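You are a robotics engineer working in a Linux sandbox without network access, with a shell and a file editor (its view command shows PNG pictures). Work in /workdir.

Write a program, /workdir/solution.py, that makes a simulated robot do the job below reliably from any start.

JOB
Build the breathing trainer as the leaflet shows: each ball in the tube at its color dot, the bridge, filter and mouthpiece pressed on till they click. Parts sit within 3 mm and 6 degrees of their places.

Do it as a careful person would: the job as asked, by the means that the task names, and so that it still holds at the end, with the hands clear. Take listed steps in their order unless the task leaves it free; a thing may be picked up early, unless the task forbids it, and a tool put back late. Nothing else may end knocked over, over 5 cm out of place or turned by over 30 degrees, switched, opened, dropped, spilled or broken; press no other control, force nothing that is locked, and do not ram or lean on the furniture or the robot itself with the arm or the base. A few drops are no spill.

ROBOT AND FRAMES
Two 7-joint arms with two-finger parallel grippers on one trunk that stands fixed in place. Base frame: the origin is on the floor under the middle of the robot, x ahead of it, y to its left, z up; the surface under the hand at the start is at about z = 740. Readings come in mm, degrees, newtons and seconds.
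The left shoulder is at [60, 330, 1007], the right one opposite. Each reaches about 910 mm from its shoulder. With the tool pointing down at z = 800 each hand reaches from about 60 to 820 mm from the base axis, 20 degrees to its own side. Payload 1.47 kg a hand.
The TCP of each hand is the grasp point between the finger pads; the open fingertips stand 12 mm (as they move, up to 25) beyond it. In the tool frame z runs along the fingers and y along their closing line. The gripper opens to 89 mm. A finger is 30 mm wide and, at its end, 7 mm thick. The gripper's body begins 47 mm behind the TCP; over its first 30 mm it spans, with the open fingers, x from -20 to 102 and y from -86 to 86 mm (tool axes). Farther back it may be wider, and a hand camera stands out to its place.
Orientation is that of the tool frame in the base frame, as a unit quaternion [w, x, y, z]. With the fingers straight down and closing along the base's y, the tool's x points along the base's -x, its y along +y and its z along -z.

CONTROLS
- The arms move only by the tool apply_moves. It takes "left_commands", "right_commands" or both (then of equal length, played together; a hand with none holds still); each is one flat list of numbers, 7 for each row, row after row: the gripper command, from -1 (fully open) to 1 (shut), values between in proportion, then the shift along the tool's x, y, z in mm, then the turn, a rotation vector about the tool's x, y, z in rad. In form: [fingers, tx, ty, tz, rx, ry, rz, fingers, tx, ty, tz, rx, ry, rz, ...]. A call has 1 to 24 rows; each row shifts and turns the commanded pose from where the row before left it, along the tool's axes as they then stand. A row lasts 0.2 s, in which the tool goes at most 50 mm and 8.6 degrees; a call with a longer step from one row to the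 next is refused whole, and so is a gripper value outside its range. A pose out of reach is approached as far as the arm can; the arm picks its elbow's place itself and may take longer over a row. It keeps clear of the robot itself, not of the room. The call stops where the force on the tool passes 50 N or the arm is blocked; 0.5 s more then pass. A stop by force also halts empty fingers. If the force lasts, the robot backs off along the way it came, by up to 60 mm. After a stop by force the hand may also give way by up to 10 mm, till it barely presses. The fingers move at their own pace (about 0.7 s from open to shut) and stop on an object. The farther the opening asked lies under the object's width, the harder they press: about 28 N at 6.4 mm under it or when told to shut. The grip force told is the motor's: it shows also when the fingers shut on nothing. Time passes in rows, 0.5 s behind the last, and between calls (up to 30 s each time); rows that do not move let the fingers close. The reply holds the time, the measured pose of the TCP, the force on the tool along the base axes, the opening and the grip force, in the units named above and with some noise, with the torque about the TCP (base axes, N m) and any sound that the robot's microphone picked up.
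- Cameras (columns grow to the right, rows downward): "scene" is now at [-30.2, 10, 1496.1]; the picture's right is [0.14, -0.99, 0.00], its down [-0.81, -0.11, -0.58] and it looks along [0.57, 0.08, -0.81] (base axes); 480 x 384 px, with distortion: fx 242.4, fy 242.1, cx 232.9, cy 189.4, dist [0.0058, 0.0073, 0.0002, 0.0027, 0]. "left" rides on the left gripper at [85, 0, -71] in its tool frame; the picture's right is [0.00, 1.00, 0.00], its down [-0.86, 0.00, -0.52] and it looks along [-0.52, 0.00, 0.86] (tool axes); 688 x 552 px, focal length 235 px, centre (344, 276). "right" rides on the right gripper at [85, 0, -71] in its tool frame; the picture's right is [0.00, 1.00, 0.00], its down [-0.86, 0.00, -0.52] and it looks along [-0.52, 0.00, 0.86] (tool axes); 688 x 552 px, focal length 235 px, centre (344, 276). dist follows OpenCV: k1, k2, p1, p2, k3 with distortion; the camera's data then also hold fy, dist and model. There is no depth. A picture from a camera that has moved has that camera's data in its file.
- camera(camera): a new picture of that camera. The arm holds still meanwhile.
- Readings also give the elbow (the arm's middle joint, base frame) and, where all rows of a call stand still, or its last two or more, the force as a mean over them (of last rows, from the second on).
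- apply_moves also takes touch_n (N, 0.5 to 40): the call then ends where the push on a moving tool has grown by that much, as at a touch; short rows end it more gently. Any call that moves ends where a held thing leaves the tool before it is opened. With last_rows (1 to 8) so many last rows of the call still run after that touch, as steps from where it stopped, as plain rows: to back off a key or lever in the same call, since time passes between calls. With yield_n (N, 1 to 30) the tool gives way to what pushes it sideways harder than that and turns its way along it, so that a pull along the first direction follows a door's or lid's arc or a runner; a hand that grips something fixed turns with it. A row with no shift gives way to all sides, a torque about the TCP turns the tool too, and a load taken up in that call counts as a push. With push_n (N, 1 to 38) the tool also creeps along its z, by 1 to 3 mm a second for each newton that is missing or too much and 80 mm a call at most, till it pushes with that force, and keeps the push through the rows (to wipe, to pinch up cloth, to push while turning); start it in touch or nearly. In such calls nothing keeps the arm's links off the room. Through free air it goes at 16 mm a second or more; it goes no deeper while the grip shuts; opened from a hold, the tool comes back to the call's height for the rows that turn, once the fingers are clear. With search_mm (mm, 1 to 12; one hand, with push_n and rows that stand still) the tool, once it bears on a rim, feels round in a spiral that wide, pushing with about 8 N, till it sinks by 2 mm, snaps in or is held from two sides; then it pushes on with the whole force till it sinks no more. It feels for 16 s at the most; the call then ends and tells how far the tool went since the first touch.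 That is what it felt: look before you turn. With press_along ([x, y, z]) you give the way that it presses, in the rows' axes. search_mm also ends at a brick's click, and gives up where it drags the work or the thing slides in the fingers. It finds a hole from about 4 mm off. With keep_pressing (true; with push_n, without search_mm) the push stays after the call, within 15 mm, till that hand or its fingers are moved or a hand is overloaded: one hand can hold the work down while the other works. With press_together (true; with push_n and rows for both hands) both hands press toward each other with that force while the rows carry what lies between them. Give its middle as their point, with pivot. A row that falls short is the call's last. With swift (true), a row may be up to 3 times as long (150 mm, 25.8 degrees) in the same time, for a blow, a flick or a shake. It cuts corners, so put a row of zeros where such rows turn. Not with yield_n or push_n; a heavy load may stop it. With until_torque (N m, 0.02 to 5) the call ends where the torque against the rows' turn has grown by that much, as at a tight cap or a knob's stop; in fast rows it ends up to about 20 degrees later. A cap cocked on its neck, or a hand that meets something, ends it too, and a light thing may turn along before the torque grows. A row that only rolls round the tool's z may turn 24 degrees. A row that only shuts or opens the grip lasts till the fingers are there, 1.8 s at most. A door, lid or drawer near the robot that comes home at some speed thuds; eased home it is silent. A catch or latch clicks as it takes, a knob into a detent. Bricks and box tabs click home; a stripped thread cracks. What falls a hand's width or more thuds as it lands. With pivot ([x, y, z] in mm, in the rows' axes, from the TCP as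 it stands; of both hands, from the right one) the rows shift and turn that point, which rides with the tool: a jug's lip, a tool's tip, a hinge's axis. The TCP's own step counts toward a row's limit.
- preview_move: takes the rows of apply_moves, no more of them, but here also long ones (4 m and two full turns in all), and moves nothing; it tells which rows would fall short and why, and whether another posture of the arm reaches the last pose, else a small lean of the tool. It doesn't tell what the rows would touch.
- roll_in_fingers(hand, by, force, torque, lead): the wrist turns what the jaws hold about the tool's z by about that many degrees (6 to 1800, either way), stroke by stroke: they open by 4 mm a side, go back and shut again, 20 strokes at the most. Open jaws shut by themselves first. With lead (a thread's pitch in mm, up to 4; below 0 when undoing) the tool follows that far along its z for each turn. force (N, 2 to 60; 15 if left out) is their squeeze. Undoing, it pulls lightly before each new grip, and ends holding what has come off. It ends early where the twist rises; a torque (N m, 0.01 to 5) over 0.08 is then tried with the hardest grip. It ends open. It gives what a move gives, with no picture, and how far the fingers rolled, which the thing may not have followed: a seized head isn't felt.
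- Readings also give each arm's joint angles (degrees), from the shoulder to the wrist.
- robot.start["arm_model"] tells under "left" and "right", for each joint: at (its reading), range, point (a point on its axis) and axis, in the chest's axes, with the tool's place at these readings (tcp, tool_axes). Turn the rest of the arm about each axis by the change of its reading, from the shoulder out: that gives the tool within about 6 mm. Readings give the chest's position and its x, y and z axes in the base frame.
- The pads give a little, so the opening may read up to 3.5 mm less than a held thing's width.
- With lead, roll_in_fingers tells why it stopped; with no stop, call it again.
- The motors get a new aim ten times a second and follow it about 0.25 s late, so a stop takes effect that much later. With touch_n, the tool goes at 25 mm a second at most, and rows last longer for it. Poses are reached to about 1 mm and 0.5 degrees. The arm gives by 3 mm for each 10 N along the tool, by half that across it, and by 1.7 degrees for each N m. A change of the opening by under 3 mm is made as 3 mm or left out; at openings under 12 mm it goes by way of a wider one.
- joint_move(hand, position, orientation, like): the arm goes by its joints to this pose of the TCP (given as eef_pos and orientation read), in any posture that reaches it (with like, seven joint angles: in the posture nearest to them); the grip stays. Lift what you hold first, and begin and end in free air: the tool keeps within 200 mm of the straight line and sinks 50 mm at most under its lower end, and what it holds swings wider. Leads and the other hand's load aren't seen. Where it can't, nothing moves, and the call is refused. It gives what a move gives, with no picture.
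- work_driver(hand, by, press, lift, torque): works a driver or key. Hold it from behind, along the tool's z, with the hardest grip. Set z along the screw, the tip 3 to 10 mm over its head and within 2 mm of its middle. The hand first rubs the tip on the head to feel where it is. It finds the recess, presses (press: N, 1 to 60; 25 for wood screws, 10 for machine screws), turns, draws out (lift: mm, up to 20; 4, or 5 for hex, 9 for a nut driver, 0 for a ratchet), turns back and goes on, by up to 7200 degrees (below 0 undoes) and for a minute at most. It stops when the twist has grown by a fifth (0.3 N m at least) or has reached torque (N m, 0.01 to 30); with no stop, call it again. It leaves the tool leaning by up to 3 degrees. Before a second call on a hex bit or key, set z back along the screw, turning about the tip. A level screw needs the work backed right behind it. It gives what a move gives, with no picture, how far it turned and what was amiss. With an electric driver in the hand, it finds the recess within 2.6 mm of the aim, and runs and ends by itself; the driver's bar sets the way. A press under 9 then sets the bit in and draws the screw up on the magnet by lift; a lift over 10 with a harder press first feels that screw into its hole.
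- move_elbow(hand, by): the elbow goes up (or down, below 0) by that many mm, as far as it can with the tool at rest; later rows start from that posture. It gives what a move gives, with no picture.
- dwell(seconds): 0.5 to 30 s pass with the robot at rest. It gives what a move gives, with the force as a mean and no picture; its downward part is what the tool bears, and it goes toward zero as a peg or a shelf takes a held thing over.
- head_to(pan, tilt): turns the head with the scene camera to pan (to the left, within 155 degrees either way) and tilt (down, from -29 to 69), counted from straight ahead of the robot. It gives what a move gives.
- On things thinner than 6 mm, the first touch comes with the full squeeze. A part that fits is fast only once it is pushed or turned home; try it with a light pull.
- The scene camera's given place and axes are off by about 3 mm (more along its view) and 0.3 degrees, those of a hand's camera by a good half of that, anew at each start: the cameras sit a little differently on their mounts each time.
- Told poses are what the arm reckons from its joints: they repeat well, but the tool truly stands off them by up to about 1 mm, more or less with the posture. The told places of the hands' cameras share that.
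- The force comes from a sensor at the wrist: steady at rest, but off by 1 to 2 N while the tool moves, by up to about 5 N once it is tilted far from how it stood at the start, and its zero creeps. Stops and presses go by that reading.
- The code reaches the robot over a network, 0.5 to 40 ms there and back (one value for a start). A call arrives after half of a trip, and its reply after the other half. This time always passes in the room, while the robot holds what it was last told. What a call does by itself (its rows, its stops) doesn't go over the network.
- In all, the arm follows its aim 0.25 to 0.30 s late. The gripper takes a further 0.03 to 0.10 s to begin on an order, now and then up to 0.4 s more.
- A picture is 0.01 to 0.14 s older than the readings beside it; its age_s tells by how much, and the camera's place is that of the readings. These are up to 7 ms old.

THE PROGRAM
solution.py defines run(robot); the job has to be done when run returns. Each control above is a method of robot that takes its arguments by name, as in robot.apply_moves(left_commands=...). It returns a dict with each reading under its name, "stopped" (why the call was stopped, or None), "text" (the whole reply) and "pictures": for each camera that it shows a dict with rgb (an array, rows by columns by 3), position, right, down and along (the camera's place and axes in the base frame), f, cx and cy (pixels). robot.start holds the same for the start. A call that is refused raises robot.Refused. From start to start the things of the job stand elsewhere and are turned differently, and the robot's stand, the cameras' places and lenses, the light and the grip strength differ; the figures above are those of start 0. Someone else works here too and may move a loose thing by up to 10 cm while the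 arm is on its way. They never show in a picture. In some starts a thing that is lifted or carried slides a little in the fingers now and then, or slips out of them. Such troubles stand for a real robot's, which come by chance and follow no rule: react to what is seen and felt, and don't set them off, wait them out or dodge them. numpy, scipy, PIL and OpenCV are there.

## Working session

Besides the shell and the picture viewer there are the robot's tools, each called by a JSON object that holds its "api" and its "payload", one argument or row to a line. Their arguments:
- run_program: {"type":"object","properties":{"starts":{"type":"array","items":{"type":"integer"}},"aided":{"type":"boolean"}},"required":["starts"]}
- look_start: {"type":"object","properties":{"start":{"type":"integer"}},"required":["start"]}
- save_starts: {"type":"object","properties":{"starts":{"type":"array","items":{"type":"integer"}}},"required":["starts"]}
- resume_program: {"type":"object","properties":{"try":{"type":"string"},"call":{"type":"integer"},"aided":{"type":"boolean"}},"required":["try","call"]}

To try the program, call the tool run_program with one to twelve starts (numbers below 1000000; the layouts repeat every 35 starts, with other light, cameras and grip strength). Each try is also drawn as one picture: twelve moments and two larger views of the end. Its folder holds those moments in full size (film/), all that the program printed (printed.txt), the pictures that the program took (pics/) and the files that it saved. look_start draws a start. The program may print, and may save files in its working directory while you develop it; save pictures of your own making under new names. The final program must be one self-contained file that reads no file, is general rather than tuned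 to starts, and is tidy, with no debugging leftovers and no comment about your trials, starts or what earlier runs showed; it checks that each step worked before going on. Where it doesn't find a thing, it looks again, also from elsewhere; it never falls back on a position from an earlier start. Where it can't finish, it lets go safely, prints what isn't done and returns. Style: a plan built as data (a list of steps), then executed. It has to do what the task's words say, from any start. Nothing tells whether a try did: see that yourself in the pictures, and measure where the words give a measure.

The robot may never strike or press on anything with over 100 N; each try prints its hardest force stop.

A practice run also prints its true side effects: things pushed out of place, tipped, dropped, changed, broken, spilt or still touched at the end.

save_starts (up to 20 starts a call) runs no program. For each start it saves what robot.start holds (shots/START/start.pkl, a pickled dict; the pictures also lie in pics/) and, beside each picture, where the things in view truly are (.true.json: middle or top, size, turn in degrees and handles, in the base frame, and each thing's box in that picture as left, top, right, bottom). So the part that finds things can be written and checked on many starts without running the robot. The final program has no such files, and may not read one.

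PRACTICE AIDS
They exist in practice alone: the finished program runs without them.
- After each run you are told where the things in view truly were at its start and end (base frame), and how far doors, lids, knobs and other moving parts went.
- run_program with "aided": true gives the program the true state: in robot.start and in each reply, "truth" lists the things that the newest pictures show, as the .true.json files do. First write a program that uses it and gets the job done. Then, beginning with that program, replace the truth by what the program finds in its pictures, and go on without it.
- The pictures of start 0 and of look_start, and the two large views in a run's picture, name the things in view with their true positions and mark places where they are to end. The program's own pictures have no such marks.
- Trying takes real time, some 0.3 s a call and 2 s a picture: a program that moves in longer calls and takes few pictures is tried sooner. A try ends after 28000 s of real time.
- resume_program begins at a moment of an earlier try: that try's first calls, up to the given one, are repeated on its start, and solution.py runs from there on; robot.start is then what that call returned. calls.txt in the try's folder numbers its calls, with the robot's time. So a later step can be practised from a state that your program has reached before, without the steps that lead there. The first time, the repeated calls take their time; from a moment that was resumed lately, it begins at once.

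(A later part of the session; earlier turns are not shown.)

```bash
cd /workdir && sed -n 1,300p dev/p7_job.py
```

```text
# ------------------------------------------------------------------ knowing the table

class Scene:
    """What is known of the things on the table."""

    def __init__(self, base, board, leaflet):
        self.base, self.board, self.leaflet = base, board, leaflet
        self.ground = Ground(board, leaflet)
        self.plan, self.done = make_plan(BALL_COLOURS), []
        self.loose, self.views = [], []      # (thing, frame) of the parts about; the views that showed them

    @classmethod
    def glimpse(cls, views):
        """The scene as far as the head's camera makes it out; None if the kit does not show."""
        for base in search(BASE, BASE.rests[0], views, lattice((520, 0), (330, 420), 7, BOARD_Z), 3):
            board = search(BOARD, BOARD.rests[0], views, lattice(base.frame.origin, (130, 130), 10, TABLE_Z), 1)[0]
            dbg('overview', base.frame.origin, base.score, board.frame.origin, board.score)
            if BOARD.shown_by(board) and base.score > 0.22:
                spots = lattice(board.frame.origin + (250, 0, 0), (170, 300), 12, TABLE_Z)
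                leaflet = search(LEAFLET, LEAFLET.rests[0], views, spots, 1)[0]
                dbg('leaflet', leaflet.frame.origin, leaflet.frame.yaw, leaflet.score)
                return cls(base.frame, board.frame, leaflet.frame if LEAFLET.shown_by(leaflet) else None)
        return None

    def study(self, views):
        """Find everything anew in views from above."""
        self.views = views
        self.board = refit(BOARD, views, self.board, 0.4).frame
        self.ground = Ground(self.board, self.leaflet)
        for view in views:
            self.ground.learn(view)
        self.find_base(views)
        self.find_parts()
        dbg('survey', [(t.name, np.round(f.to_world(t.middle)).tolist(), round(f.lean)) for t, f in self.loose])

    def find_base(self, views):
        match = refit(BASE, views, self.base)
        if match.score < 0.55:
            for other in search(BASE, BASE.rests[0], views, lattice(self.base.origin, (130, 130), 6, BOARD_Z)):
                match = other if other.score > match.score + 0.05 else match
        dbg('base', match.frame.origin, match.frame.yaw, match.score)
        if not BASE.shown_by(match):
            raise Setback('the base is not to be seen')
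        self.base = match.frame

    def find_seat(self, step, view):
        """Measure where the step's part has to go."""
        if step.host:
            seat = self.seat(step.host)
            match = refit(step.host.thing, [view], seat)
            dbg('host', match.frame.origin - seat.origin, match.score)
            if not step.host.thing.shown_by(match):
                raise Setback(f'the {step.host.thing.name} is not where it was')
            self.base = Frame(self.base.origin + match.frame.origin - seat.origin, self.base.axes)
            return
        view.hide(self.base.to_world(rod(14, SOCKET_Z, COLUMN_Z, COLUMN)))
        for body in self.fitted_bodies(step for step in self.done if step.thing is BRIDGE):
            view.hide(body)
        self.find_base([view])

    def find_parts(self):
        """The loose parts: where they were before if they still show there, else wherever they do."""
        before, self.loose = self.loose, []
        for thing, frame in before:
            match = refit(thing, self.views, frame)
            if match.score > 1.25 * thing.rest_at(frame).sure:
                self.accept(thing, match)
        for thing, count in sorted(self.missing().items(), key=lambda item: item[0] is TUBE):
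            matches = [match for rest in thing.rests for match in search(
                thing, rest, self.views, self.ground.spots(3 if len(rest.yaws) > 4 else 2), 5 if thing is TUBE else 2)]
            for match in sorted(matches, key=lambda match: -match.score / thing.rest_at(match.frame).sure):
                self.accept(thing, match)

    def accept(self, thing, match):
        """Note a part, unless it shows too poorly or another thing takes up its place."""
        if self.missing()[thing] and thing.shown_by(match):
            others = cKDTree(np.vstack([body[::20] for body in self.bodies()]))
            if (others.query(match.frame.to_world(thing.body[::20]))[0] < 5).mean() < 0.3:
                dbg('  found', thing.name, match.frame.to_world(thing.middle), match.frame.lean, match.score)
                self.loose.append((thing, match.frame))

    def missing(self):
        needed = Counter(step.thing for step in self.plan if step not in self.done)
        return needed - Counter(thing for thing, _ in self.loose)

    def forget(self, frame):
        self.loose = [part for part in self.loose if part[1] is not frame]

    def dot_colours(self):
        dots = self.base.to_world([(DOT_X, y, PLATE_Z) for y in SLOTS])
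        fits = {colour: sum(view.sample(view.cue(colour), view.project(dots))
                            * view.sample(view.clear, view.project(dots)) for view in self.views)
                for colour in BALL_COLOURS}
        return max(permutations(BALL_COLOURS), key=lambda order: sum(fits[c][i] for i, c in enumerate(order)))

    def seat(self, step):
        return self.base.times(Frame(vec(*step.seat), np.eye(3)))

    def shows_seated(self, step, view):
        thing, seat = step.thing, self.seat(step)
        if step.action == 'drop_in':
            chroma = np.median(view.sample(view.cue('chroma'), view.project(seat.to_world(sphere(5)))), axis=0)
            dbg('seated', step.name, bearing(chroma), np.linalg.norm(chroma))
            return abs(wrap(bearing(chroma) - COLOURS[thing.colour].hue)) < 65 and np.linalg.norm(chroma) > 0.15
        match = fit(thing.shape, [view], seat, (1, 1, 0, 0, 0, 8 * thing.square), pivot=thing.middle)
        dbg('seated', step.name, match.frame.origin - seat.origin, wrap(match.frame.yaw - seat.yaw), match.score)
        return match.score > 0.75 * thing.rests[0].sure and np.linalg.norm(match.frame.origin - seat.origin) < 6

    def fitted_bodies(self, steps):
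        return [self.seat(step).to_world(step.thing.body) for step in steps]

    def bodies(self):
        return [self.base.to_world(BASE.body), *self.fitted_bodies(self.done),
                *(frame.to_world(thing.body) for thing, frame in self.loose)]

    def terrain(self, taken, spared=None):
        """The heights of things, but for the one that is being taken."""
        unseen = self.missing() - Counter([taken])
        return Terrain(self.ground, self.bodies(), max([0] + [thing.length for thing in unseen]), spared)


# ------------------------------------------------------------------ doing it

Load = namedtuple('Load', 'thing held contact width')


class Job:
    # Rounds of places to look from: ahead of the board's middle, out to the hand's side, yaw.
    LOOKOUTS = (((-60, 110, 35), (0, 260, 35)),
                ((110, 120, 50), (90, 330, 70)),
                ((-120, 300, 80), (-110, 40, 30)))
    LOOKOUT_Z = 1000
    HOVER = 45
    STIFFNESS = (6.0, 6.0, 2.0)     # of an arm that points down, in N/mm
    HARDEST_PRESS = 44

    def __init__(self, robot):
        self.robot = robot
        self.arms = [Arm(robot, 'left'), Arm(robot, 'right')]
        self.scene = self.load = None
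        self.unsure = False     # whether the table has to be looked over before going on

    # ---- looking

    def overview(self):
        """Get the arms out of the way and find the kit with the head's camera."""
        for arm in self.arms:
            arm.go_home()
        for pan in (None, 0, 25, -25):
            if pan is not None:
                self.robot.head_to(pan=pan, tilt=55)
            picture = self.robot.camera(camera='scene')['pictures']['scene']
            scene = Scene.glimpse([View(picture, picture['position'])])
            if scene:
                return scene
        raise Setback('the kit is not to be seen')

    def look_round(self, lookouts):
        views = []
        for arm in sorted(self.arms, key=lambda arm: arm is not self.arm):
            self.use(arm)
            arm.set_fingers(FULL_OPENING)
            snapshots = []
            for ahead, aside, yaw in lookouts:
                point = vec(*self.scene.board.origin[:2] + (ahead, arm.side * aside), self.LOOKOUT_Z)
                pose = arm.posed(point, arm.side * yaw)
                if arm.reaches(pose):
                    self.travel(pose)
                    snapshots.append(arm.snapshot())
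            if snapshots and arm.lens is None:
                arm.gauge_camera(snapshots)
                dbg('lens', arm.name, arm.lens - CAMERA_MOUNT.origin)
            views += [arm.view(snapshot) for snapshot in snapshots]
        return views

    def survey(self):
        """Look over the table, from more and more places, until all the parts show."""
        views = []
        for lookouts in self.LOOKOUTS:
            views += self.look_round(lookouts)
            self.scene.study(views)
            if not self.scene.missing():
                break
        self.unsure = False

    def look(self):
        view = self.arm.look()
        self.scene.ground.learn(view)
        return view

    def look_from_front(self):
        self.travel(self.arm.posed(self.scene.base.to_world((-30, 0, 235)), self.scene.base.yaw))
        return self.look()

    # ---- getting about

    def terrain(self):
        return self.scene.terrain(self.load and self.load.thing)

    def moving_points(self, opening):
        """Hand and load in the tool's frame."""
        points = hand_points(opening)
        return np.vstack([points, self.load.held.to_world(self.load.thing.body[::9])]) if self.load else points

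    def route(self, arm, goal, opening):
        """A way to the goal, or to as near above it as is clear all round. It arches over the known
        things. A load stays low otherwise; an empty hand also clears any part that may have been moved."""
        start, points, terrain = arm.aim, self.moving_points(opening), self.terrain()
        length = np.linalg.norm((goal.point - start.point)[:2])
        shares = np.linspace(0, 1, 3 + int(length / 14 + math.hypot(goal.yaw - start.yaw, goal.tilt - start.tilt) / 7))
        poses, heights = [start.toward(goal, share) for share in shares], []
        level = BOARD_Z + (45 if self.load else 135)
        for share, pose in zip(shares, poses):
            placed = pose.at_height(0).frame.to_world(points)
            cruise = min(level - placed[:, 2].min(), pose.point[2] + 3 * length * min(share, 1 - share))
            heights.append(max(terrain.depths(placed, 14).max() + 18, pose.point[2], arm.ceiling(pose, cruise)))
        return [poses[i].at_height(heights[i]) for i in upper_hull(shares, heights)]

    def travel(self, goal):
        self.arm.move(*self.route(self.arm, goal, self.arm.width), shift=20 if self.load else 40)
        dbg('travel', self.arm.name, self.arm.aim.point, goal.yaw, goal.tilt, self.arm.reading('joint angles'))

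    def descend(self, goal):
        """Go straight down to the goal, ready to stop at a touch."""
        above = goal.at_height(self.arm.aim.point[2])
        if np.linalg.norm(above.point - self.arm.aim.point) + abs(above.yaw - self.arm.aim.yaw) > 1:
            self.arm.move(above)
        if self.arm.feel(goal, 5):
            raise Setback('something is in the way: ' + self.arm.reply['stopped'])

    def park(self):
        if self.arm.aim is not self.arm.home:
            self.travel(self.arm.home)
            self.arm.go_home()

    def use(self, arm):
        if arm is not self.arm:
            self.park()
            self.arm = arm

    # ---- taking hold and letting go

    def choose_grasp(self, thing, frame, onward, arms):
        """The best grasp that one of these arms can reach, and that arm; onward is where the part goes next."""
        scene = self.scene
        scene.forget(frame)
        terrain = scene.terrain(thing, frame.to_world(thing.body))
        scene.loose.append((thing, frame))
        nearest = min(arms, key=lambda arm: arm.side * (scene.base.origin[1] - frame.origin[1]))
        options = [(grasp.cost + 8 * (arm is not nearest) + abs(grasp.pose.yaw - arm.aim.yaw) / 90
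                    + 50 * (arm.stretch(Pose(onward, 0, 0)) > 635), arm, grasp)
                   for arm in arms for grasp in grasps(arm, thing, frame, terrain)]
        refused = set()
        for cost, arm, grasp in sorted(options, key=lambda option: option[0]):
            key = arm, round(grasp.pose.yaw), grasp.pose.tilt
            if key not in refused and len(refused) < 24:
                if arm.reaches(*self.route(arm, grasp.pose.shifted(self.HOVER * UP), grasp.opening), grasp.pose):
                    dbg('grasp', thing.name, arm.name, 'cost', cost, grasp.pose.point, grasp.pose.yaw, grasp.pose.tilt, grasp.opening, grasp.contact, 'refused', len(refused))
                    return arm, grasp
                refused.add(key)
        raise Setback(f'no way to take the {thing.name}')

    def look_closely(self, grasp, lying):
        """A view from over the grasp; before it one from the side, which tells the height of a lying part."""
        hover, views = grasp.pose.shifted(self.HOVER * UP), []
        across = hover.frame.axes[:, 1]
        self.arm.set_fingers(grasp.opening)
        for aside in (45, 0) if lying else (0,):
            self.travel(hover.shifted(across * math.copysign(aside, across @ (self.arm.shoulder - hover.point))))
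            views.append(self.look())
        return views

    def pick(self, thing, frame, onward):
        """Look at a part from close by, then take it."""
        arm, grasp = self.choose_grasp(thing, frame, onward, self.arms)
        self.use(arm)
        for _ in range(3):
            views = self.look_closely(grasp, thing.lies(frame))
            match = refit(thing, views, refit(thing, views, frame, 1.5).frame, 0.7)
            shift = np.linalg.norm(match.frame.to_world(thing.middle) - frame.to_world(thing.middle))
            dbg('hover', thing.name, match.frame.to_world(thing.middle), match.frame.yaw, match.frame.lean, 'shift', shift, 'score', match.score)
            if not thing.shown_by(match):
                raise Setback(f'the {thing.name} is not where it was')
            self.scene.forget(frame)
            frame = match.frame
            grasp = self.choose_grasp(thing, frame, onward, [arm])[1]
            if shift < 8 and abs(grasp.pose.yaw - arm.aim.yaw) < 20:
                break
        arm.set_fingers(grasp.opening)
        self.travel(grasp.pose.at_height(arm.aim.point[2]))
        self.descend(grasp.pose)
        arm.set_fingers(0)
        dbg('closed', arm.width, arm.tool.origin - grasp.pose.point, arm.reading('force'))
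        if not -4 < arm.width - grasp.width < 3.5:
            arm.set_fingers(grasp.opening)
            raise Setback(f'the fingers missed the {thing.name}')
        self.scene.forget(frame)
```

```bash
cd /workdir && sed -n 301,600p dev/p7_job.py; cat dev/rec.py; cat dev/build.sh dev/sum.sh
```

```text
        self.load = Load(thing, grasp.held, grasp.contact, arm.width)
        arm.move(arm.aim.shifted(18 * UP), shift=9)

    def check_grip(self):
        if self.arm.width < 8:
            raise Setback(f'the {self.load.thing.name} has slipped out')

    def gauge_load(self, view):
        """Measure how the part sits in the fingers now: nearly as before, or slid down."""
        self.check_grip()
        load, tool = self.load, self.arm.asked
        spin, pitch = 2 * (load.thing is MOUTHPIECE), 1.2 * bool(load.thing.length)
        near, slid = (fit(load.thing.shape, [view], tool.times(load.held), (across, 0.3, down, 0.3 * pitch, swing, spin),
                          turn(tool.yaw), load.held.to_local(load.contact))
                      for across, down, swing in ((1.5, 0.2, pitch), (0.6, 6, 3 * pitch)))
        match = slid if slid.score > near.score + 0.07 else near
        dbg('in hand', load.thing.name, 'foot off', (match.frame.origin - tool.times(load.held).origin) @ turn(tool.yaw), 'turn', Rotation.from_matrix(match.frame.axes @ tool.times(load.held).axes.T).as_rotvec(degrees=True) @ turn(tool.yaw), 'score', near.score, slid.score, 'w', self.arm.width)
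        if match.score < 0.4 * load.thing.rests[0].sure:
            raise Setback(f'the {load.thing.name} does not show in the fingers')
        self.load = load._replace(held=tool.inverse().times(match.frame))
        view.hide(match.frame.to_world(load.thing.body))

    def ease(self):
        """Take the load off the tool by asking it to be where it is."""
        self.arm.rest()
        self.arm.play([self.arm.aim._replace(point=self.arm.tool.origin)] * 2, 5)
        dbg('eased', self.arm.reading('force'))

    def let_go(self, gap):
        """Open the fingers a little and rise clear."""
        self.arm.set_fingers(min(self.load.width + 2 * gap, FULL_OPENING))
        self.load = None
        self.arm.move(self.arm.aim.shifted(30 * UP), shift=10)

    def choose_spot(self, upright):
        """A free spot for the middle of the held part, and the tool's pose there."""
        arm, thing, held, terrain = self.arm, self.load.thing, self.load.held, self.terrain()
        spots = lattice(self.scene.board.origin, np.subtract(BOARD_HALF, 35), 20, BOARD_Z).reshape(-1, 3)
        options = []
        for spot, yaw in product(spots[terrain.depths(spots, 30) < 1], range(0, 360, 30)):
            middle = spot + thing.rests[not upright].height * UP
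            pose = arm.posed(*carrying(held, thing.middle, middle, yaw, upright))
            wrist = np.linalg.norm(pose.frame.to_world((0, 0, -250)) - arm.shoulder)
            cost = arm.strain(pose) + abs(wrist - 430) / 50 + np.linalg.norm(pose.point - arm.aim.point) / 150
            in_the_way = abs(self.scene.base.to_local(spot)[1] - 10) < 130
            options.append((cost + 4 * (terrain.depths(spot, 60) > 1) + 12 * in_the_way, middle, pose))
        points = np.vstack([hand_points(self.load.width + 28), held.to_world(thing.body[::9])])
        options = [(cost + terrain.risk(pose.shifted(3 * UP).frame.to_world(points)), middle, pose)
                   for cost, middle, pose in sorted(options, key=lambda option: option[0])[:400]]
        for cost, middle, pose in sorted(options, key=lambda option: option[0])[:120:3]:
            then = grasps(arm, thing, pose.frame.times(held), terrain)[:1] if not upright else []
            if cost < 100 and (upright or then and then[0].cost < 25 and arm.reaches(then[0].pose)):
                if arm.reaches(*self.route(arm, pose, arm.width), pose):
                    dbg('spot', upright, middle, pose.yaw, pose.tilt, cost)
                    return middle, pose
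        raise Setback(f'no room to put the {thing.name} down')

    def put_down(self):
        """Put the held part on a free spot of the board, upright if the grasp allows; give its frame."""
        arm, thing = self.arm, self.load.thing
        upright = not thing.waists or can_stand(self.load.held, self.load.width)
        middle, pose = self.choose_spot(upright)
        self.travel(pose.shifted(20 * UP))
        if upright and thing.waists:
            self.gauge_load(self.look())
            pose = carrying(self.load.held, thing.middle, middle, pose.yaw)
            arm.move(pose.at_height(arm.aim.point[2]))
        self.descend(pose.shifted(15 * UP))
        arm.feel(pose.shifted(-10 * UP), 3, shift=2)
        dbg('down', arm.tool.origin - pose.point, arm.reading('force'))
        self.check_grip()
        self.ease()
        frame = pose.frame.times(self.load.held)
        frame = Frame(middle - thing.middle, turn(frame.yaw)) if upright else frame
        self.scene.loose.append((thing, frame))
        self.let_go(14)
        return frame

    # ---- bringing a part home

    def placing(self, step, yaw, height):
        """The tool pose that holds the part over its seat with its origin at this height."""
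        base, held = self.scene.base, self.load.held
        foot = base.to_world((*step.seat[:2], height))
        pose = self.arm.posed(*carrying(held, (0, 0, 0), foot, base.yaw + yaw))
        askew = wrap(pose.frame.times(held).yaw - base.yaw, 180) if step.thing.square else 0
        return carrying(held, (0, 0, 0), foot, pose.yaw - askew)

    def choose_stance(self, step):
        terrain, costs = self.terrain(), []
        for yaw, offset in step.stances:
            lookout = self.placing(step, yaw, step.entry).shifted(self.scene.base.axes @ offset)
            points = np.vstack([lookout.frame.to_world(self.moving_points(self.arm.width)),
                                self.placing(step, yaw, step.seat[2]).frame.to_world(hand_points(self.arm.width))])
            costs.append(self.arm.strain(lookout) + 1.5 * len(costs) + terrain.risk(points))
        dbg('stance', costs)
        return step.stances[np.argmin(costs)]

    def line_up(self, step):
        """Carry the part to just over its seat, measuring both on the way; give the tool's yaw."""
        arm, scene = self.arm, self.scene
        yaw, (*aside, above) = self.choose_stance(step)
        height = max(step.entry + above, COLUMN_Z + 14)
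        for _ in range(4):
            before, held = scene.seat(step), self.load.held
            lookout = self.placing(step, yaw, height).shifted(scene.base.axes @ (*aside, 0))
            if np.linalg.norm((lookout.point - arm.aim.point)[:2]) > 8:
                self.travel(lookout)
            self.descend(lookout)
            view = self.look()
            self.gauge_load(view)
            scene.find_seat(step, view)
            if max(np.linalg.norm(scene.seat(step).origin - before.origin),
                   np.linalg.norm(self.load.held.origin - held.origin)) < 7:
                if height == step.entry + above:
                    arm.move(self.placing(step, yaw, height), shift=12)
                    return yaw
                height = step.entry + above
        raise Setback('things keep shifting')

    def push(self, zero, lowest, most):
        """Push down harder and harder, giving way sideways, till something clicks,
        the TCP is that low or the force that high."""
        arm = self.arm
        force = arm.reading('force') - zero
        while 'snap' not in arm.sounds and force[2] < most and arm.tool.origin[2] > lowest:
            goal = arm.aim.shifted(vec(*(force / self.STIFFNESS)[:2], -1.5 if force[2] > most - 10 else -2.5))
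            if arm.play([goal] * 3, 5):
                break
            force = arm.reading('force') - zero
            dbg('push', arm.tool.origin[2] - lowest, force, arm.sounds)

    def thread(self, step, yaw, force):
        """Lower the part past the rim of what takes it, feeling round the aim if need be.
        Give the tool's pose with the part seated, and the force's reading in free air."""
        arm = self.arm
        over, seated = (self.placing(step, yaw, height) for height in (step.entry + 3, step.seat[2]))
        inside = seated.point[2] + step.entry - step.seat[2] - 3.75
        self.descend(over)
        zero, arm.sounds = arm.rest(), ''
        nudges = [vec(0, 0, 0)] + [turn(angle) @ (radius, 0, 0) for radius, count in ((1.5, 6), (3, 8))
                                   for angle in np.arange(count) * 360 / count + yaw]
        for nudge in nudges:
            if nudge.any():
                arm.play([arm.aim.at_height(over.point[2]), over.shifted(nudge)], 5)
            arm.feel(seated.shifted(nudge - 3 * UP), 3.5, shift=2)
            dbg('thread', nudge, 'short', arm.tool.origin[2] - seated.point[2], 'off', (arm.tool.origin - seated.point)[:2], 'F', arm.reading('force') - zero, arm.sounds)
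            self.push(zero, inside, force)
            self.check_grip()
            if arm.tool.origin[2] <= inside:
                return seated, zero
        raise Setback(f'the {step.thing.name} does not go in')

    def set_in(self, step, yaw):
        self.thread(step, yaw, 4)
        self.ease()
        self.let_go(6)

    def drop_in(self, step, yaw):
        self.descend(self.placing(step, yaw, step.entry))
        self.arm.rest()
        self.check_grip()
        self.let_go(5)

    def press_on(self, step, yaw):
        """Press the part on while holding it; if it slides in the fingers, with their tips."""
        arm = self.arm
        seated, zero = self.thread(step, yaw, 9)
        self.push(zero, seated.point[2] - 5, self.HARDEST_PRESS)
        self.ease()
        top = arm.tool.times(self.load.held).to_world(step.thing.length * UP)
        self.let_go(3.5 if step.thing is MOUTHPIECE else 5)
        if 'snap' not in arm.sounds:
            top[2] = self.scene.seat(step).origin[2] + step.thing.length
            touch = seated._replace(point=top - seated.frame.axes @ (0, 0, fingertip_reach(0)))
            arm.move(arm.aim.at_height(max(arm.aim.point[2], touch.point[2] + 20)))
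            arm.set_fingers(0)
            self.descend(touch.shifted(14 * UP))
            zero = arm.rest()
            arm.feel(touch.shifted(-4 * UP), 4, shift=2)
            self.push(zero, touch.point[2] - 5, self.HARDEST_PRESS)
            self.ease()
            arm.move(arm.aim.shifted(30 * UP), shift=10)
        if 'snap' not in arm.sounds:
            raise Setback(f'the {step.thing.name} did not click')

    def confirm(self, step):
        """See that the part sits where it belongs: from above, else from the front."""
        arm, scene = self.arm, self.scene
        scene.done.append(step)
        arm.move(self.route(arm, arm.aim, FULL_OPENING)[-1].shifted(15 * UP))
        arm.set_fingers(FULL_OPENING)
        if not (scene.shows_seated(step, self.look()) or scene.shows_seated(step, self.look_from_front())):
            scene.done.remove(step)
            raise Setback(f'the {step.thing.name} is not in its place')

    def stand_up(self, thing, frame):
        """Get a part upright, by way of a better place if need be; give its frame."""
        for _ in range(3):
            if thing.lies(frame):
                self.pick(thing, frame, self.scene.board.origin)
                frame = self.put_down()
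        if thing.lies(frame):
            raise Setback(f'the {thing.name} will not stand')
        return frame

    def steady_parts(self):
        """Stand up what lies on its side, before it rolls away."""
        for thing, frame in list(self.scene.loose):
            self.stand_up(thing, frame)

    def carry_out(self, step):
        thing, scene = step.thing, self.scene
        parts = [frame for other, frame in scene.loose if other is thing]
        if not parts:
            raise Setback(f'the {thing.name} is not to be seen')
        frame = min(parts, key=lambda frame: 5 * frame.lean + np.linalg.norm(frame.origin - scene.base.origin))
        self.pick(thing, self.stand_up(thing, frame), scene.base.to_world((*step.seat[:2], 150)))
        getattr(self, step.action)(step, self.line_up(step))
        self.confirm(step)

    # ---- going through the plan

    def recover(self):
        """Get the hand empty and clear after a setback."""
        arm = self.arm
        arm.play([arm.aim.shifted(25 * UP)], 10)
        for _ in range(2):
            if self.load and arm.width < 8:
                self.load = None
            if self.load:
                with suppress(Setback):
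                    self.put_down()
        if self.load:
            arm.feel(arm.aim.at_height(TABLE_Z), 4)
            self.let_go(8)

    def persist(self, name, action, tries=6):
        """Try something, looking over the table anew after each setback; tell whether it worked."""
        for _ in range(tries):
            try:
                if self.unsure and self.scene:
                    self.survey()
                action()
                return True
            except (Setback, self.robot.Refused) as setback:
                print(f'{name}: {setback}')
                dbg('SETBACK', setback)
                self.unsure = True
            with suppress(Setback, self.robot.Refused):
                self.recover()
        return False

    def prepare(self):
        self.scene = None
        self.scene = self.overview()
        self.survey()
        self.scene.plan = make_plan(self.scene.dot_colours())

    def run(self):
        if not self.persist('finding the kit', self.prepare):
            print('not done: all of it')
            return
        scene = self.scene
        self.persist('standing parts up', self.steady_parts, 3)
        for step in scene.plan:
            if not self.persist(step.name, partial(self.carry_out, step)):
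                break
        with suppress(Setback, self.robot.Refused):
            self.park()
        for step in scene.plan[len(scene.done):]:
            print('not done:', step.name)


def run(robot):
    Job(robot).run()


# ---- dev only: record calls
import pickle as _pk, traceback as _tb, time as _tm
class _Rec:
    def __init__(s,robot):
        s._r=robot; s.start=robot.start; s.Refused=robot.Refused; s.log=[('start',{},s._strip(robot.start))]
    def _strip(s,r):
        o=dict(r); o['pictures']={k:{a:b for a,b in v.items() if a!='rgb'} for k,v in r.get('pictures',{}).items()}
        return o
    def __getattr__(s,n):
        f=getattr(s._r,n)
        def call(**k):
            try: r=f(**k)
            except s.Refused as e:
                s.log.append((n,k,('refused',str(e)))); raise
            s.log.append((n,k,s._strip(r))); return r
        return call
_LOG=open('dbg.txt','w')
_REC=[None]
def dbg(*a):
    _LOG.write(f'[{len(_REC[0].log)-1 if _REC[0] else 0}] '+' '.join(str(np.round(x,2)) if isinstance(x,(np.ndarray,float,np.floating)) else str(x) for x in a)+'\n'); _LOG.flush()
np.set_printoptions(suppress=True,linewidth=200)
_FITS=[]
_fit=fit
def fit(shape,views,guess,*a,**k):
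    m=_fit(shape,views,guess,*a,**k)
    if True:
        name=[t.name for t in (BOARD,LEAFLET,BASE,TUBE,BRIDGE,FILTER,MOUTHPIECE,*BALLS.values()) if any(r.shape is shape for r in t.rests)]
        _FITS.append((len(_REC[0].log)-1,name[0] if name else '',len(views),tuple(views[-1].camera),tuple(guess),tuple(m.frame),m.score))
    return m
_run=run
def run(robot):
    r=_Rec(robot); _REC[0]=r; t=_tm.time()
    try: _run(r)
    except Exception:
        dbg(_tb.format_exc()); raise
    finally:
        dbg('wall',_tm.time()-t,'cpu',_tm.process_time())
        _pk.dump(r.log,open('rec.pkl','wb')); _pk.dump(_FITS,open('fits.pkl','wb'))
#!/bin/bash
# build.sh [final | N]   (N: dev build that takes the first N steps as done, for resume_program)
cd /workdir
if [ "$1" = final ]; then cat dev/p[0-9]_*.py | grep -v '^ *dbg(' > solution.py; else cat dev/p[0-9]_*.py dev/rec.py > solution.py
 if [ -n "$1" ]; then cat >> solution.py <<P
_init=Scene.__init__
def _i(s,*a):
    _init(s,*a); s.done=s.plan[:$1]
Scene.__init__=_i
_co=Job.carry_out
Job.carry_out=lambda s,step: step in s.scene.done or _co(s,step)
P
 fi
fi
python -c "import ast;ast.parse(open('solution.py').read())" && wc -l solution.py
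#!/bin/bash
# sum.sh RUN : short summary of each start's dbg
for d in /workdir/runs/$1*; do echo "== $(basename $d)"; grep -E "SETBACK|Traceback|Error|wall|snap$" $d/dbg.txt | cut -c1-150; echo "threads: $(grep -c thread $d/dbg.txt) surveys: $(grep -c '] survey' $d/dbg.txt)"; done
```

```bash
cd /workdir && ls runs | tail -20 && cat runs/018_start169/dbg.txt | grep -vE "travel|push|found" | cut -c1-230 | sed -n 1,200p
```

```text
008_start64
008_start66
008_start68
009_start72
010_start72
011_start72
011_start73
012_start72
013_start72
014_start105
014_start108
015_start108
016_start106
016_start109
016_start129
016_start134
017_start109
018_start107
018_start164
018_start169
[3] overview [605.75   8.66 749.  ] 0.3 [586.96  10.19 749.  ] 0.5
[3] leaflet [860.05 -50.01 740.  ] -14.69 0.82
[12] lens left [ 0.58 -1.22  0.35]
[23] lens right [ 2.02  1.13 -0.87]
[23] base [607.87  20.33 749.  ] 0.11 0.79
[23] survey [('red ball', [512.0, -220.0, 760.0], 0), ('yellow ball', [527.0, 258.0, 760.0], 0), ('green ball', [489.0, -148.0, 760.0], 0), ('bridge', [505.0, 41.0, 760.0], 0), ('filter', [605.0, -119.0, 768.0], 0), ('mouthpiece',
[24] grasp mouthpiece right cost 81.08 [ 649.38 -269.08  771.28] -173.68 -35 35 [-5.41  0.   18.09] refused 0
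[31] hover mouthpiece [ 689.13 -265.39  752.53] 7.82 91.47 shift 0.91 score 0.64
[32] grasp mouthpiece right cost 81.22 [ 687.63 -265.55  770.43] -173.81 -35 32 [-5.41  0.   18.2 ] refused 0
[36] closed 23.9 [-0.23  0.95 -0.13] [-0.1  0.5  0.5]
[39] spot False [ 568.24 -203.9   763.  ] -120.0 -36.47 5.46
[42] down [ 0.04  0.9  -1.35] [0.  0.5 0.2]
[44] eased [0.1 0.5 0.5]
[47] grasp mouthpiece right cost 0.8 [ 573.49 -194.8   781.01] -120.0 35 40 [ 5.41  0.   18.2 ] refused 0
[54] hover mouthpiece [ 569.66 -207.44  765.55] 61.59 85.45 shift 4.59 score 0.47
[55] grasp mouthpiece right cost 0.78 [ 569.9  -206.97  783.12] -117.13 35 40 [ 5.41  0.   18.2 ] refused 0
[59] closed 23.9 [ 0.4  -0.03 -0.12] [-0.6 -0.2 -0.3]
[61] spot True [ 588.24 -203.9   791.5 ] -120.0 -50.45 4.59
[64] in hand mouthpiece foot off [  0.77  -0.55 -10.98] turn [-0.65 -0.59  0.96] score 0.51 0.61 w 23.6
[67] down [-0.76 -0.2  -9.62] [0.  0.3 0.3]
[69] eased [-0.1  0.3  0.3]
[72] grasp tube left cost 0.13 [669.3  129.49 852.76] 60.0 0 44 [ 0.    0.   11.76] refused 0
[78] hover tube [669.16 128.09 801.5 ] 0.0 0.0 shift 1.41 score 0.38
[79] grasp tube left cost 0.13 [669.16 128.09 852.76] 60.0 0 44 [ 0.    0.   11.76] refused 0
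[83] closed 27.3 [0.64 0.01 0.14] [ 0.3 -0.2  0.1]
[84] stance [np.float64(1.339599143151493), np.float64(6.327255217350284)]
[88] in hand tube foot off [ 0.14  0.39 -0.11] turn [ 0.14 -0.46  0.  ] score 0.36 0.39 w 27.3
[88] base [607.23  19.84 749.  ] 0.07 0.76
[91] in hand tube foot off [-0.1   0.28 -0.09] turn [0.21 0.02 0.  ] score 0.33 0.34 w 27.3
[91] base [607.99  19.58 749.  ] -0.01 0.78
[95] thread [0. 0. 0.] short 0.84 off [-0.27 -0.23] F [-0.1  0.1  0.3] 
[97] eased [ 0.1 -0.1  0.2]
[103] seated tube at the red dot [-0.04 -0.56  0.  ] 0.0 0.27
[104] grasp tube left cost 0.19 [574.25 169.96 852.76] 75.0 0 44 [ 0.    0.   11.76] refused 0
[108] hover tube [574.67 169.05 801.5 ] 0.0 0.0 shift 1.0 score 0.37
[109] grasp tube left cost 0.03 [574.67 169.05 852.76] 75.0 0 44 [ 0.    0.   11.76] refused 0
[113] closed 27.3 [-0.37 -0.95  0.14] [ 0.3 -0.4  0. ]
[114] stance [np.float64(1.370094163664834), np.float64(8.317744362419836)]
[118] in hand tube foot off [ 1.01  0.77 -0.02] turn [ 0.45 -0.22 -0.  ] score 0.37 0.36 w 27.3
[118] base [607.2   19.87 749.  ] 0.25 0.76
[121] in hand tube foot off [ 0.09 -0.04 -0.08] turn [-0.04 -0.02 -0.  ] score 0.31 0.31 w 27.3
[121] base [607.51  19.56 749.  ] -0.01 0.78
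[125] thread [0. 0. 0.] short 0.53 off [-0.04 -0.09] F [0.  0.  0.7] 
[127] eased [ 0.2 -0.1  0.4]
[133] seated tube at the yellow dot [ 0.33 -0.72  0.  ] 0.0 0.28
[134] grasp tube left cost 0.1 [618.96 239.94 852.76] 90.0 0 44 [ 0.    0.   11.76] refused 0
[138] hover tube [619.71 239.12 801.5 ] 0.0 0.0 shift 1.11 score 0.46
[139] grasp tube left cost 0.1 [619.71 239.12 852.76] 90.0 0 44 [ 0.    0.   11.76] refused 0
[143] closed 27.9 [ 0.09 -0.12  0.04] [ 0.2 -0.2  0.2]
[144] stance [np.float64(1.399900802195773), np.float64(110.35742086424887)]
[148] in hand tube foot off [ 0.57 -0.04 -0.08] turn [ 0.04 -0.35 -0.  ] score 0.33 0.33 w 27.9
[148] base [607.22  19.77 749.  ] -0.12 0.73
[152] in hand tube foot off [-0.19  0.05 -0.02] turn [0.03 0.11 0.  ] score 0.34 0.34 w 27.9
[152] base [606.96  19.35 749.  ] 0.47 0.63
[156] thread [0. 0. 0.] short 0.44 off [0.41 0.22] F [-0.2 -0.1  0.4] 
[158] eased [ 0.1 -0.3  0.3]
[164] seated tube at the green dot [0.7  0.35 0.  ] 0.0 0.29
[165] grasp red ball right cost 1.15 [ 512.38 -219.68  776.96] -120.0 0 38 [ 0.    0.   16.96] refused 0
[171] hover red ball [ 513.47 -220.24  760.  ] 0.0 0.0 shift 1.22 score 0.77
[172] grasp red ball right cost 0.49 [ 513.47 -220.24  776.96] -120.0 0 38 [ 0.    0.   16.96] refused 0
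[176] closed 21.1 [0.23 0.44 0.54] [0.2 0.1 0. ]
[177] stance [np.float64(181.06700382734175), np.float64(282.56882698937187), np.float64(183.37953486213567)]
[181] in hand red ball foot off [1.39 0.11 0.05] turn [0. 0. 0.] score 0.46 0.47 w 21.1
[181] base [607.92  19.95 749.  ] -0.29 0.75
[190] seated red ball in its tube -100.71 0.61
[191] grasp yellow ball left cost 0.24 [526.95 257.68 776.96] 75.0 0 38 [ 0.    0.   16.96] refused 0
[197] hover yellow ball [527.44 257.39 760.  ] 0.0 0.0 shift 0.57 score 0.82
[198] grasp yellow ball left cost 0.07 [527.44 257.39 776.96] 75.0 0 38 [ 0.    0.   16.96] refused 0
[202] closed 21.1 [0.06 0.11 0.04] [ 0.3 -0.2 -0.1]
[203] stance [np.float64(178.7792985284463), np.float64(180.1615683499108), np.float64(284.1742529880695)]
[207] in hand yellow ball foot off [0.47 0.01 0.01] turn [0. 0. 0.] score 0.14 0.18 w 21.1
[207] SETBACK the yellow ball does not show in the fingers
[209] spot True [488.24 176.1  760.  ] 60.0 0.0 6.34
[212] down [-0.14 -0.7  -0.26] [ 0.2 -0.2  0.4]
[214] eased [ 0.2 -0.2  0.2]
[236] base [608.23  20.03 749.  ] -0.1 0.76
[236] survey [('green ball', [489.0, -147.0, 760.0], 0), ('bridge', [506.0, 41.0, 760.0], 0), ('filter', [605.0, -119.0, 768.0], 0), ('mouthpiece', [587.0, -204.0, 792.0], 0), ('yellow ball', [489.0, 176.0, 760.0], 0)]
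[237] grasp yellow ball left cost 0.11 [488.52 175.7  776.96] 60.0 0 38 [ 0.    0.   16.96] refused 0
[243] hover yellow ball [488.08 175.2  760.  ] -15.0 0.0 shift 0.67 score 0.81
[244] grasp yellow ball left cost 0.11 [488.08 175.2  776.96] 60.0 0 38 [ 0.    0.   16.96] refused 0
[248] closed 21.1 [0.32 0.2  0.04] [ 0.1 -0.2  0.1]
[249] stance [np.float64(180.20182000662), np.float64(180.86140625779748), np.float64(285.00236268114395)]
[253] in hand yellow ball foot off [ 0.13 -0.23 -0.07] turn [0. 0. 0.] score 0.23 0.24 w 21.1
[253] base [607.3   20.18 749.  ] 0.34 0.76
[262] seated yellow ball in its tube 176.38 0.37
[263] grasp green ball right cost 4.14 [ 489.17 -147.24  776.96] -45.0 0 30 [ 0.    0.   16.96] refused 0
[269] hover green ball [ 489.73 -147.33  760.  ] 0.0 0.0 shift 0.56 score 0.79
[270] grasp green ball right cost 3.97 [ 489.73 -147.33  776.96] -45.0 0 30 [ 0.    0.   16.96] refused 0
[274] closed 21.1 [ 0.47 -0.87  0.44] [ 0.2 -0.1  0. ]
[275] stance [np.float64(170.38880820428972), np.float64(273.3815850150052), np.float64(172.94821892019067)]
[279] in hand green ball foot off [ 0.06 -0.03  0.05] turn [0. 0. 0.] score 0.33 0.37 w 21.1
[279] base [607.98  20.39 749.  ] -0.03 0.74
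[288] seated green ball in its tube 52.32 0.81
[289] grasp bridge left cost 0.71 [506.08  40.87 778.54] 90.58 0 48 [ 0.    0.   14.54] refused 0
[295] hover bridge [504.81  39.73 759.5 ] -0.3 0.0 shift 1.71 score 0.74
[296] grasp bridge left cost 0.38 [504.81  39.73 778.54] 89.7 0 48 [ 0.    0.   14.54] refused 0
[300] closed 31.9 [ 0.29 -0.43 -0.04] [ 0.4 -0.4  0.2]
[301] stance [np.float64(23.871353361799056), np.float64(27.50171118314323)]
[305] in hand bridge foot off [ 3.18 -0.07 -0.06] turn [0.06 0.39 0.  ] score 0.65 0.62 w 31.9
[305] base [607.96  19.4  749.  ] 0.12 0.75
[309] thread [0. 0. 0.] short 7.33 off [ 0.9  -1.06] F [ 0.4 -0.4  1.3] 
[316] thread [0.  1.5 0. ] short 0.93 off [-0.3   3.04] F [-0.1  1.   1.1] 
[328] eased [1.8 1.2 2.3]
[334] seated bridge on the tubes [-0.31  1.7   0.  ] 0.6 0.53
[335] grasp filter right cost 5.23 [ 605.77 -123.6   779.81] -255.0 22 62 [ 0.    0.   11.66] refused 0
[342] hover filter [ 605.44 -121.05  768.5 ] 0.0 0.0 shift 1.86 score 0.55
[343] grasp filter right cost 3.06 [ 606.57 -125.27  779.81] -255.0 22 62 [ 0.    0.   11.66] refused 0
[347] closed 45.6 [-0.07  0.37  0.09] [0.4 0.2 0.1]
[348] stance [np.float64(1.5803219699616733), np.float64(25.662164907566797), np.float64(13.912872495373318)]
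[350] SETBACK the right arm fell short
[352] spot True [ 489.27 -203.97  768.5 ] -60.0 22.0 1.94
[354] spot True [ 489.27 -203.97  768.5 ] -60.0 22.0 0.27
[357] down [0.61 0.48 1.39] [-0.5 -0.3  1.2]
[359] eased [-0.5 -0.5  0.4]
[381] base [608.13  19.22 749.  ] 0.42 0.73
[381] survey [('mouthpiece', [587.0, -204.0, 792.0], 0), ('filter', [489.0, -204.0, 768.0], 0)]
[382] grasp filter right cost 14.15 [ 487.18 -201.01  802.65] -60.0 10 38 [ 0.    0.   20.46] refused 0
[388] hover filter [ 489.28 -203.99  768.5 ] -165.0 0.0 shift 0.34 score 0.62
[389] grasp filter right cost 14.15 [ 487.5  -200.91  802.65] -60.0 10 38 [ 0.    0.   20.46] refused 0
[393] closed 20.5 [ 0.4  -0.39  0.05] [ 0.   0.  -0.2]
[394] stance [np.float64(1.5843951717782643), np.float64(6.251847120847204), np.float64(7.417087970882996)]
[398] in hand filter foot off [-0.16 -0.09  0.  ] turn [ 0.08  0.08 -0.  ] score 0.11 0.14 w 20.5
[398] SETBACK the filter does not show in the fingers
[400] spot True [ 608.74 -123.88  768.5 ] -300.0 10.0 6.71
[404] down [-0.56 -0.35 -0.05] [0.3 0.1 0.4]
[406] eased [0.1 0.  0.2]
[429] base [608.05  19.33 749.  ] 0.58 0.73
[429] survey [('mouthpiece', [586.0, -204.0, 792.0], 0), ('filter', [608.0, -123.0, 768.0], 0)]
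[430] grasp filter right cost 8.34 [ 612.28 -124.23  779.81] -195.0 22 54 [ 0.    0.   11.66] refused 0
[436] hover filter [ 609.19 -124.19  768.5 ] -45.0 0.0 shift 1.57 score 0.57
[437] grasp filter right cost 6.72 [ 610.32 -128.41  779.81] -255.0 22 62 [ 0.    0.   11.66] refused 0
[441] hover filter [ 608.63 -124.47  768.5 ] -45.0 0.0 shift 0.63 score 0.56
[442] grasp filter right cost 6.06 [ 609.76 -128.69  779.81] -255.0 22 62 [ 0.    0.   11.66] refused 0
[446] closed 45.6 [ 0.34 -0.71 -0.31] [0.4 0.1 0.2]
[447] stance [np.float64(1.5855094559124927), np.float64(25.477888928994563), np.float64(7.418052996890205)]
[449] SETBACK the right arm fell short
[451] spot True [ 488.11 -204.01  768.5 ] -60.0 22.0 1.93
[453] spot True [ 488.11 -204.01  768.5 ] -60.0 22.0 0.25
[456] down [-0.12 -0.07  0.59] [-1.1 -0.3  0.8]
[458] eased [-0.8 -0.3  0.2]
[480] base [608.12  19.23 749.  ] 0.44 0.73
[480] survey [('mouthpiece', [587.0, -204.0, 792.0], 0), ('filter', [487.0, -205.0, 768.0], 0)]
[481] grasp filter right cost 14.52 [ 487.38 -201.25  802.65] -90.0 10 38 [ 0.    0.   20.46] refused 0
[487] hover filter [ 488.26 -204.71  768.5 ] -210.0 0.0 shift 0.89 score 0.57
[488] grasp filter right cost 14.19 [ 488.26 -201.15  802.65] -90.0 10 38 [ 0.    0.   20.46] refused 0
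[492] closed 20.8 [-0.06 -0.35  0.05] [ 0.   0.  -0.1]
[493] stance [np.float64(1.5846454176458729), np.float64(6.252097586992825), np.float64(7.417337930428278)]
[497] in hand filter foot off [ 0.24 -0.01  0.12] turn [0.02 0.22 0.  ] score 0.14 0.15 w 20.8
[497] SETBACK the filter does not show in the fingers
[499] spot True [ 610.11 -124.08  768.5 ] -300.0 10.0 6.74
[503] down [ 0.27 -0.04  0.05] [0.2 0.1 0. ]
[505] eased [ 0.2  0.1 -0.1]
[528] base [608.04  19.26 749.  ] 0.45 0.73
[528] survey [('mouthpiece', [587.0, -204.0, 792.0], 0), ('filter', [610.0, -123.0, 768.0], 0)]
[529] grasp filter right cost 7.34 [ 614.01 -125.09  779.81] -210.0 22 62 [ 0.    0.   11.66] refused 0
[535] hover filter [ 611.46 -124.12  768.5 ] -60.0 0.0 shift 1.73 score 0.52
[536] grasp filter right cost 5.29 [ 615.24 -126.3   779.81] -210.0 22 54 [ 0.    0.   11.66] refused 0
[540] closed 45.6 [ 0.36 -0.4   0.69] [ 0.1  0.  -0.1]
[541] stance [np.float64(1.584118179787683), np.float64(25.665965009955496), np.float64(13.916663539207814)]
[546] in hand filter foot off [ 0.18  0.01 -0.23] turn [0.01 0.36 0.  ] score 0.44 0.44 w 45.6
[546] base [607.79  18.98 749.  ] 0.71 0.71
[549] in hand filter foot off [ 0.07 -0.08 -0.04] turn [-0.01  0.09  0.  ] score 0.42 0.43 w 45.6
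[549] base [608.38  18.47 749.  ] 0.57 0.67
[553] thread [0. 0. 0.] short 11.05 off [-0.62  0.35] F [-0.6 -0.2 -0.1] 
[570] eased [0.  0.  0.7]
[576] seated filter on the port [0.31 1.18 0.  ] 0.0 0.63
[577] grasp mouthpiece right cost 0.85 [ 586.62 -203.76  834.  ] -41.81 0 33 [ 0.  0. 13.] refused 0
[581] hover mouthpiece [ 587.38 -204.47  791.5 ] 48.75 0.0 shift 1.04 score 0.45
[582] grasp mouthpiece right cost 0.4 [ 587.38 -204.47  834.  ] -41.25 0 33 [ 0.  0. 13.] refused 0
[586] closed 16.7 [ 0.42  0.17 -1.3 ] [ 0.2  0.2 -0.1]
[587] stance [np.float64(14.365855414239194), np.float64(13.865855414239194)]
[591] in hand mouthpiece foot off [-0.35 -0.25  0.13] turn [-0.28  0.98 -0.67] score 0.57 0.59 w 16.7
[591] host [1.22 1.85 0.  ] 0.68
[595] in hand mouthpiece foot off [-0.14  0.13  0.08] turn [ 0.08  0.06 -0.61] score 0.56 0.58 w 16.7
[595] host [-0.17 -0.35  0.  ] 0.69
[599] thread [0. 0. 0.] short 7.93 off [0.29 0.01] F [-0.1  0.   0.3] 
[612] eased [ 2.   0.4 -0.2]
[618] seated mouthpiece on the filter [-0.04  0.94  0.  ] 1.98 0.51
[620] wall 745.53 cpu 50.85
```

```bash
cd /workdir && cat dev/lab.py dev/show.py dev/raw.py dev/calls.py
```

```text
# offline bench: loads the solution parts into one namespace
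import sys,glob,os
sys.path.insert(0,'/workdir/dev')
from data import *
def dbg(*a): pass
for _f in sorted(glob.glob('/workdir/dev/p[0-9]_*.py')): exec(compile(open(_f).read(),_f,'exec'))
np.set_printoptions(suppress=True,linewidth=200,precision=2)
CAM_AXES=np.array([[0,1,0],[-0.856,0,-0.517],[-0.517,0,0.856]]).T
def overlay(view,items,centre=None,size=120,sc=4,base=None):
    """items: [(shape,frame)] -> zoomed picture, turned 180"""
    if centre is None:
        uv=items[0][0].placed(view,items[0][1].origin[None],items[0][1].axes[None])[0][0]; centre=(uv.min(0)+uv.max(0))/2
    c=np.round(centre).astype(int); o=c-size//2
    src=view.rgb if base is None else base
    src=src*(0.6+0.4*view.clear[...,None])
    im=cv2.warpAffine(np.clip(src,0,255).astype(np.uint8),np.array([[sc,0,-o[0]*sc],[0,sc,-o[1]*sc]],float),(int(size*sc),int(size*sc)),flags=cv2.INTER_CUBIC)
    for sh,fr in items:
        uv,run,shown=[a[0] for a in sh.placed(view,fr.origin[None],fr.axes[None])]
        for p,s,cue,w in zip(uv,shown,sh.cues,sh.weight):
            if s>0.5: cv2.circle(im,tuple(np.round((p-o)*sc*16).astype(int).tolist()),20,(255,0,255) if cue in('edge','line') else (0,255,0) if w>0 else (255,80,0),-1,cv2.LINE_AA,4)
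    return np.ascontiguousarray(im[::-1,::-1])
def sheet(ims,cols,out='/tmp/m.png',labels=None):
    h,w=ims[0].shape[:2]; W=np.zeros((h*((len(ims)+cols-1)//cols),w*cols,3),np.uint8)
    for i,im in enumerate(ims):
        im=im.copy()
        if labels: cv2.putText(im,str(labels[i]),(3,14),0,0.45,(255,255,0),1,cv2.LINE_AA)
        W[i//cols*h:i//cols*h+h,i%cols*w:i%cols*w+w]=im
    Image.fromarray(W).save(out)
I0=Frame(np.zeros(3),np.eye(3))
def toolview(p):
    q=dict(p); q['right'],q['down'],q['along']=CAMERA_MOUNT.axes.T
    return View(q,CAMERA_MOUNT.origin)
def gauge(pics): return -fit(FINGERS,[toolview(p) for p in pics],I0,[2,2,2,0,0,0]).frame.origin
def mkview(h,r,p,off):
    cam=np.array([p['right'],p['down'],p['along']]).T
    tool=Frame(np.array(r[h+'_eef_pos']),cam@CAMERA_MOUNT.axes.T)
    v=View(p,tool.to_world(CAMERA_MOUNT.origin+off)); v.tool=tool; v.hand=h; v.width=r[h+'_width']
    for b in hand_blocks(round(r[h+'_width']))[0]: v.hide(tool.to_world(b))
    return v
import pickle
def views5(s,h):
    b,L=pickle.load(open(f'/workdir/runs/005_start{s}/log.pkl','rb')); L=[x for x in L if x[0]==h]
    off=gauge([p for _,_,p in L[:4]]); return Frame(vec(b[0],b[1],749),np.eye(3)),[mkview(*x,off) for x in L]
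def views8(s):
    log,P=load(f'/workdir/runs/008_start{s}'); out={}
    for h in ('left','right'):
        L=[x[1:] for x in P if x[1]==h]; off=gauge([p for _,_,p in L[:2]]); out[h]=[mkview(*x,off) for x in L]; out[h+'off']=off
    out['scene']=View(P[0][3],P[0][3]['position']); return out
S8=(36,38,40,44,46,59,62,64,66,68)
THINGS={t.name:t for t in (BOARD,LEAFLET,BASE,TUBE,BRIDGE,FILTER,MOUTHPIECE,*BALLS.values())}
class Run:
    def __init__(s,key):
        s.dir=glob.glob(f'/workdir/runs/{key}*')[0]; s.log,P=load(s.dir); s.P={c:(h,r,p) for c,h,r,p in P}; s.off={}
        for l in open(s.dir+'/dbg.txt'):
            w=l.replace('[',' ').replace(']',' ').split()
            if len(w)>2 and w[1]=='lens': s.off[w[2]]=vec(*map(float,w[3:6]))
        f=s.dir+'/fits.pkl'; s.fits=pickle.load(open(f,'rb')) if os.path.exists(f) else []
    def view(s,c):
        h,r,p=s.P[c]; return mkview(h,r,p,s.off[h])
    def tool(s,c):
        h,r,p=s.P[c]; return s.view(c).tool
# show.py cols size scale run:call[:name] ...   overlays the last single-view fits made at that call
from lab import *
cols=int(sys.argv[1]); size=int(sys.argv[2]); sc=float(sys.argv[3]); RR={}; ims=[]
for a in sys.argv[4:]:
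    w=a.split(':'); R=RR.setdefault(w[0],None) or Run(w[0]); RR[w[0]]=R; c=int(w[1]); v=R.view(c)
    F={}
    for call,name,n,cam,g,f,s in R.fits:
        if call==c and n<=2 and name and (len(w)<3 or any(x in name for x in w[2].split(','))):
            if name not in F or (name!='base' and s>F[name][1]+0.07): F[name]=(Frame(*f),s)
    items=[(THINGS[n].rest_at(f).shape,f) for n,(f,s) in F.items()]
    uv=np.vstack([sh.placed(v,f.origin[None],f.axes[None])[0][0] for sh,f in items]) if items else np.array([[344,276.]])
    ims.append(overlay(v,items,centre=((uv.min(0)+uv.max(0))/2).clip(size/2,np.array([688,552])-size/2),size=size,sc=sc))
sheet(ims,cols,labels=sys.argv[4:])
# raw.py run cols scale crop(x0,y0,x1,y1 in upright picture or -) calls...
from lab import *
d=glob.glob(f'/workdir/runs/{sys.argv[1]}*')[0]; cols=int(sys.argv[2]); sc=float(sys.argv[3]); crop=sys.argv[4]
log,P=load(d); P={c:p for c,h,r,p in P}; ims=[]
for c in map(int,sys.argv[5:]):
    im=P[c]['rgb']; im=im if 'dist' in P[c] else im[::-1,::-1]
    if crop!='-': x0,y0,x1,y1=map(int,crop.split(',')); im=im[y0:y1,x0:x1]
    ims.append(cv2.resize(np.ascontiguousarray(im),None,fx=sc,fy=sc,interpolation=cv2.INTER_CUBIC if sc>1 else cv2.INTER_AREA))
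sheet(ims,cols,labels=sys.argv[5:])
# calls.py run from to
from lab import *
d=glob.glob(f'/workdir/runs/{sys.argv[1]}*')[0]
log=pickle.load(open(d+'/rec.pkl','rb'))
for i in range(int(sys.argv[2]),min(len(log),int(sys.argv[3])+1)):
    n,k,r=log[i]
    h='left' if 'left_commands' in k or k.get('hand')=='left' or k.get('camera')=='left' else 'right' if 'right_commands' in k or k.get('hand')=='right' or k.get('camera')=='right' else globals().get('h','left')
    if isinstance(r,tuple): print(i,n,r); continue
    rows=len(k.get(h+'_commands',[]))//7
    if n=='preview_move': print(i,n,r['text'][:150].replace('\n',' ')); continue
    if h+'_eef_pos' not in r: print(i,n,k); continue
    print(i,n[:5],h[0],rows,{a:b for a,b in k.items() if 'commands' not in a and a not in('like','position','orientation','hand')},'t',r['time'],r[h+'_eef_pos'],'F',r[h+'_force'],'M',r[h+'_moment'],'w',r[h+'_width'],r[h+'_gripper_force'],r['stopped'] or '',[l for l in r['text'].splitlines() if l.startswith('heard')] or '')
```

```bash
cd /workdir && dev/py dev/show.py 4 130 3 018_start169:181:ball 018_start169:207:ball 018_start169:253:ball 018_start169:279:ball 018_start169:398:filter 018_start169:497:filter 018_start169:546:filter 018_start169:305:bridge
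```

```text
(no output)
```

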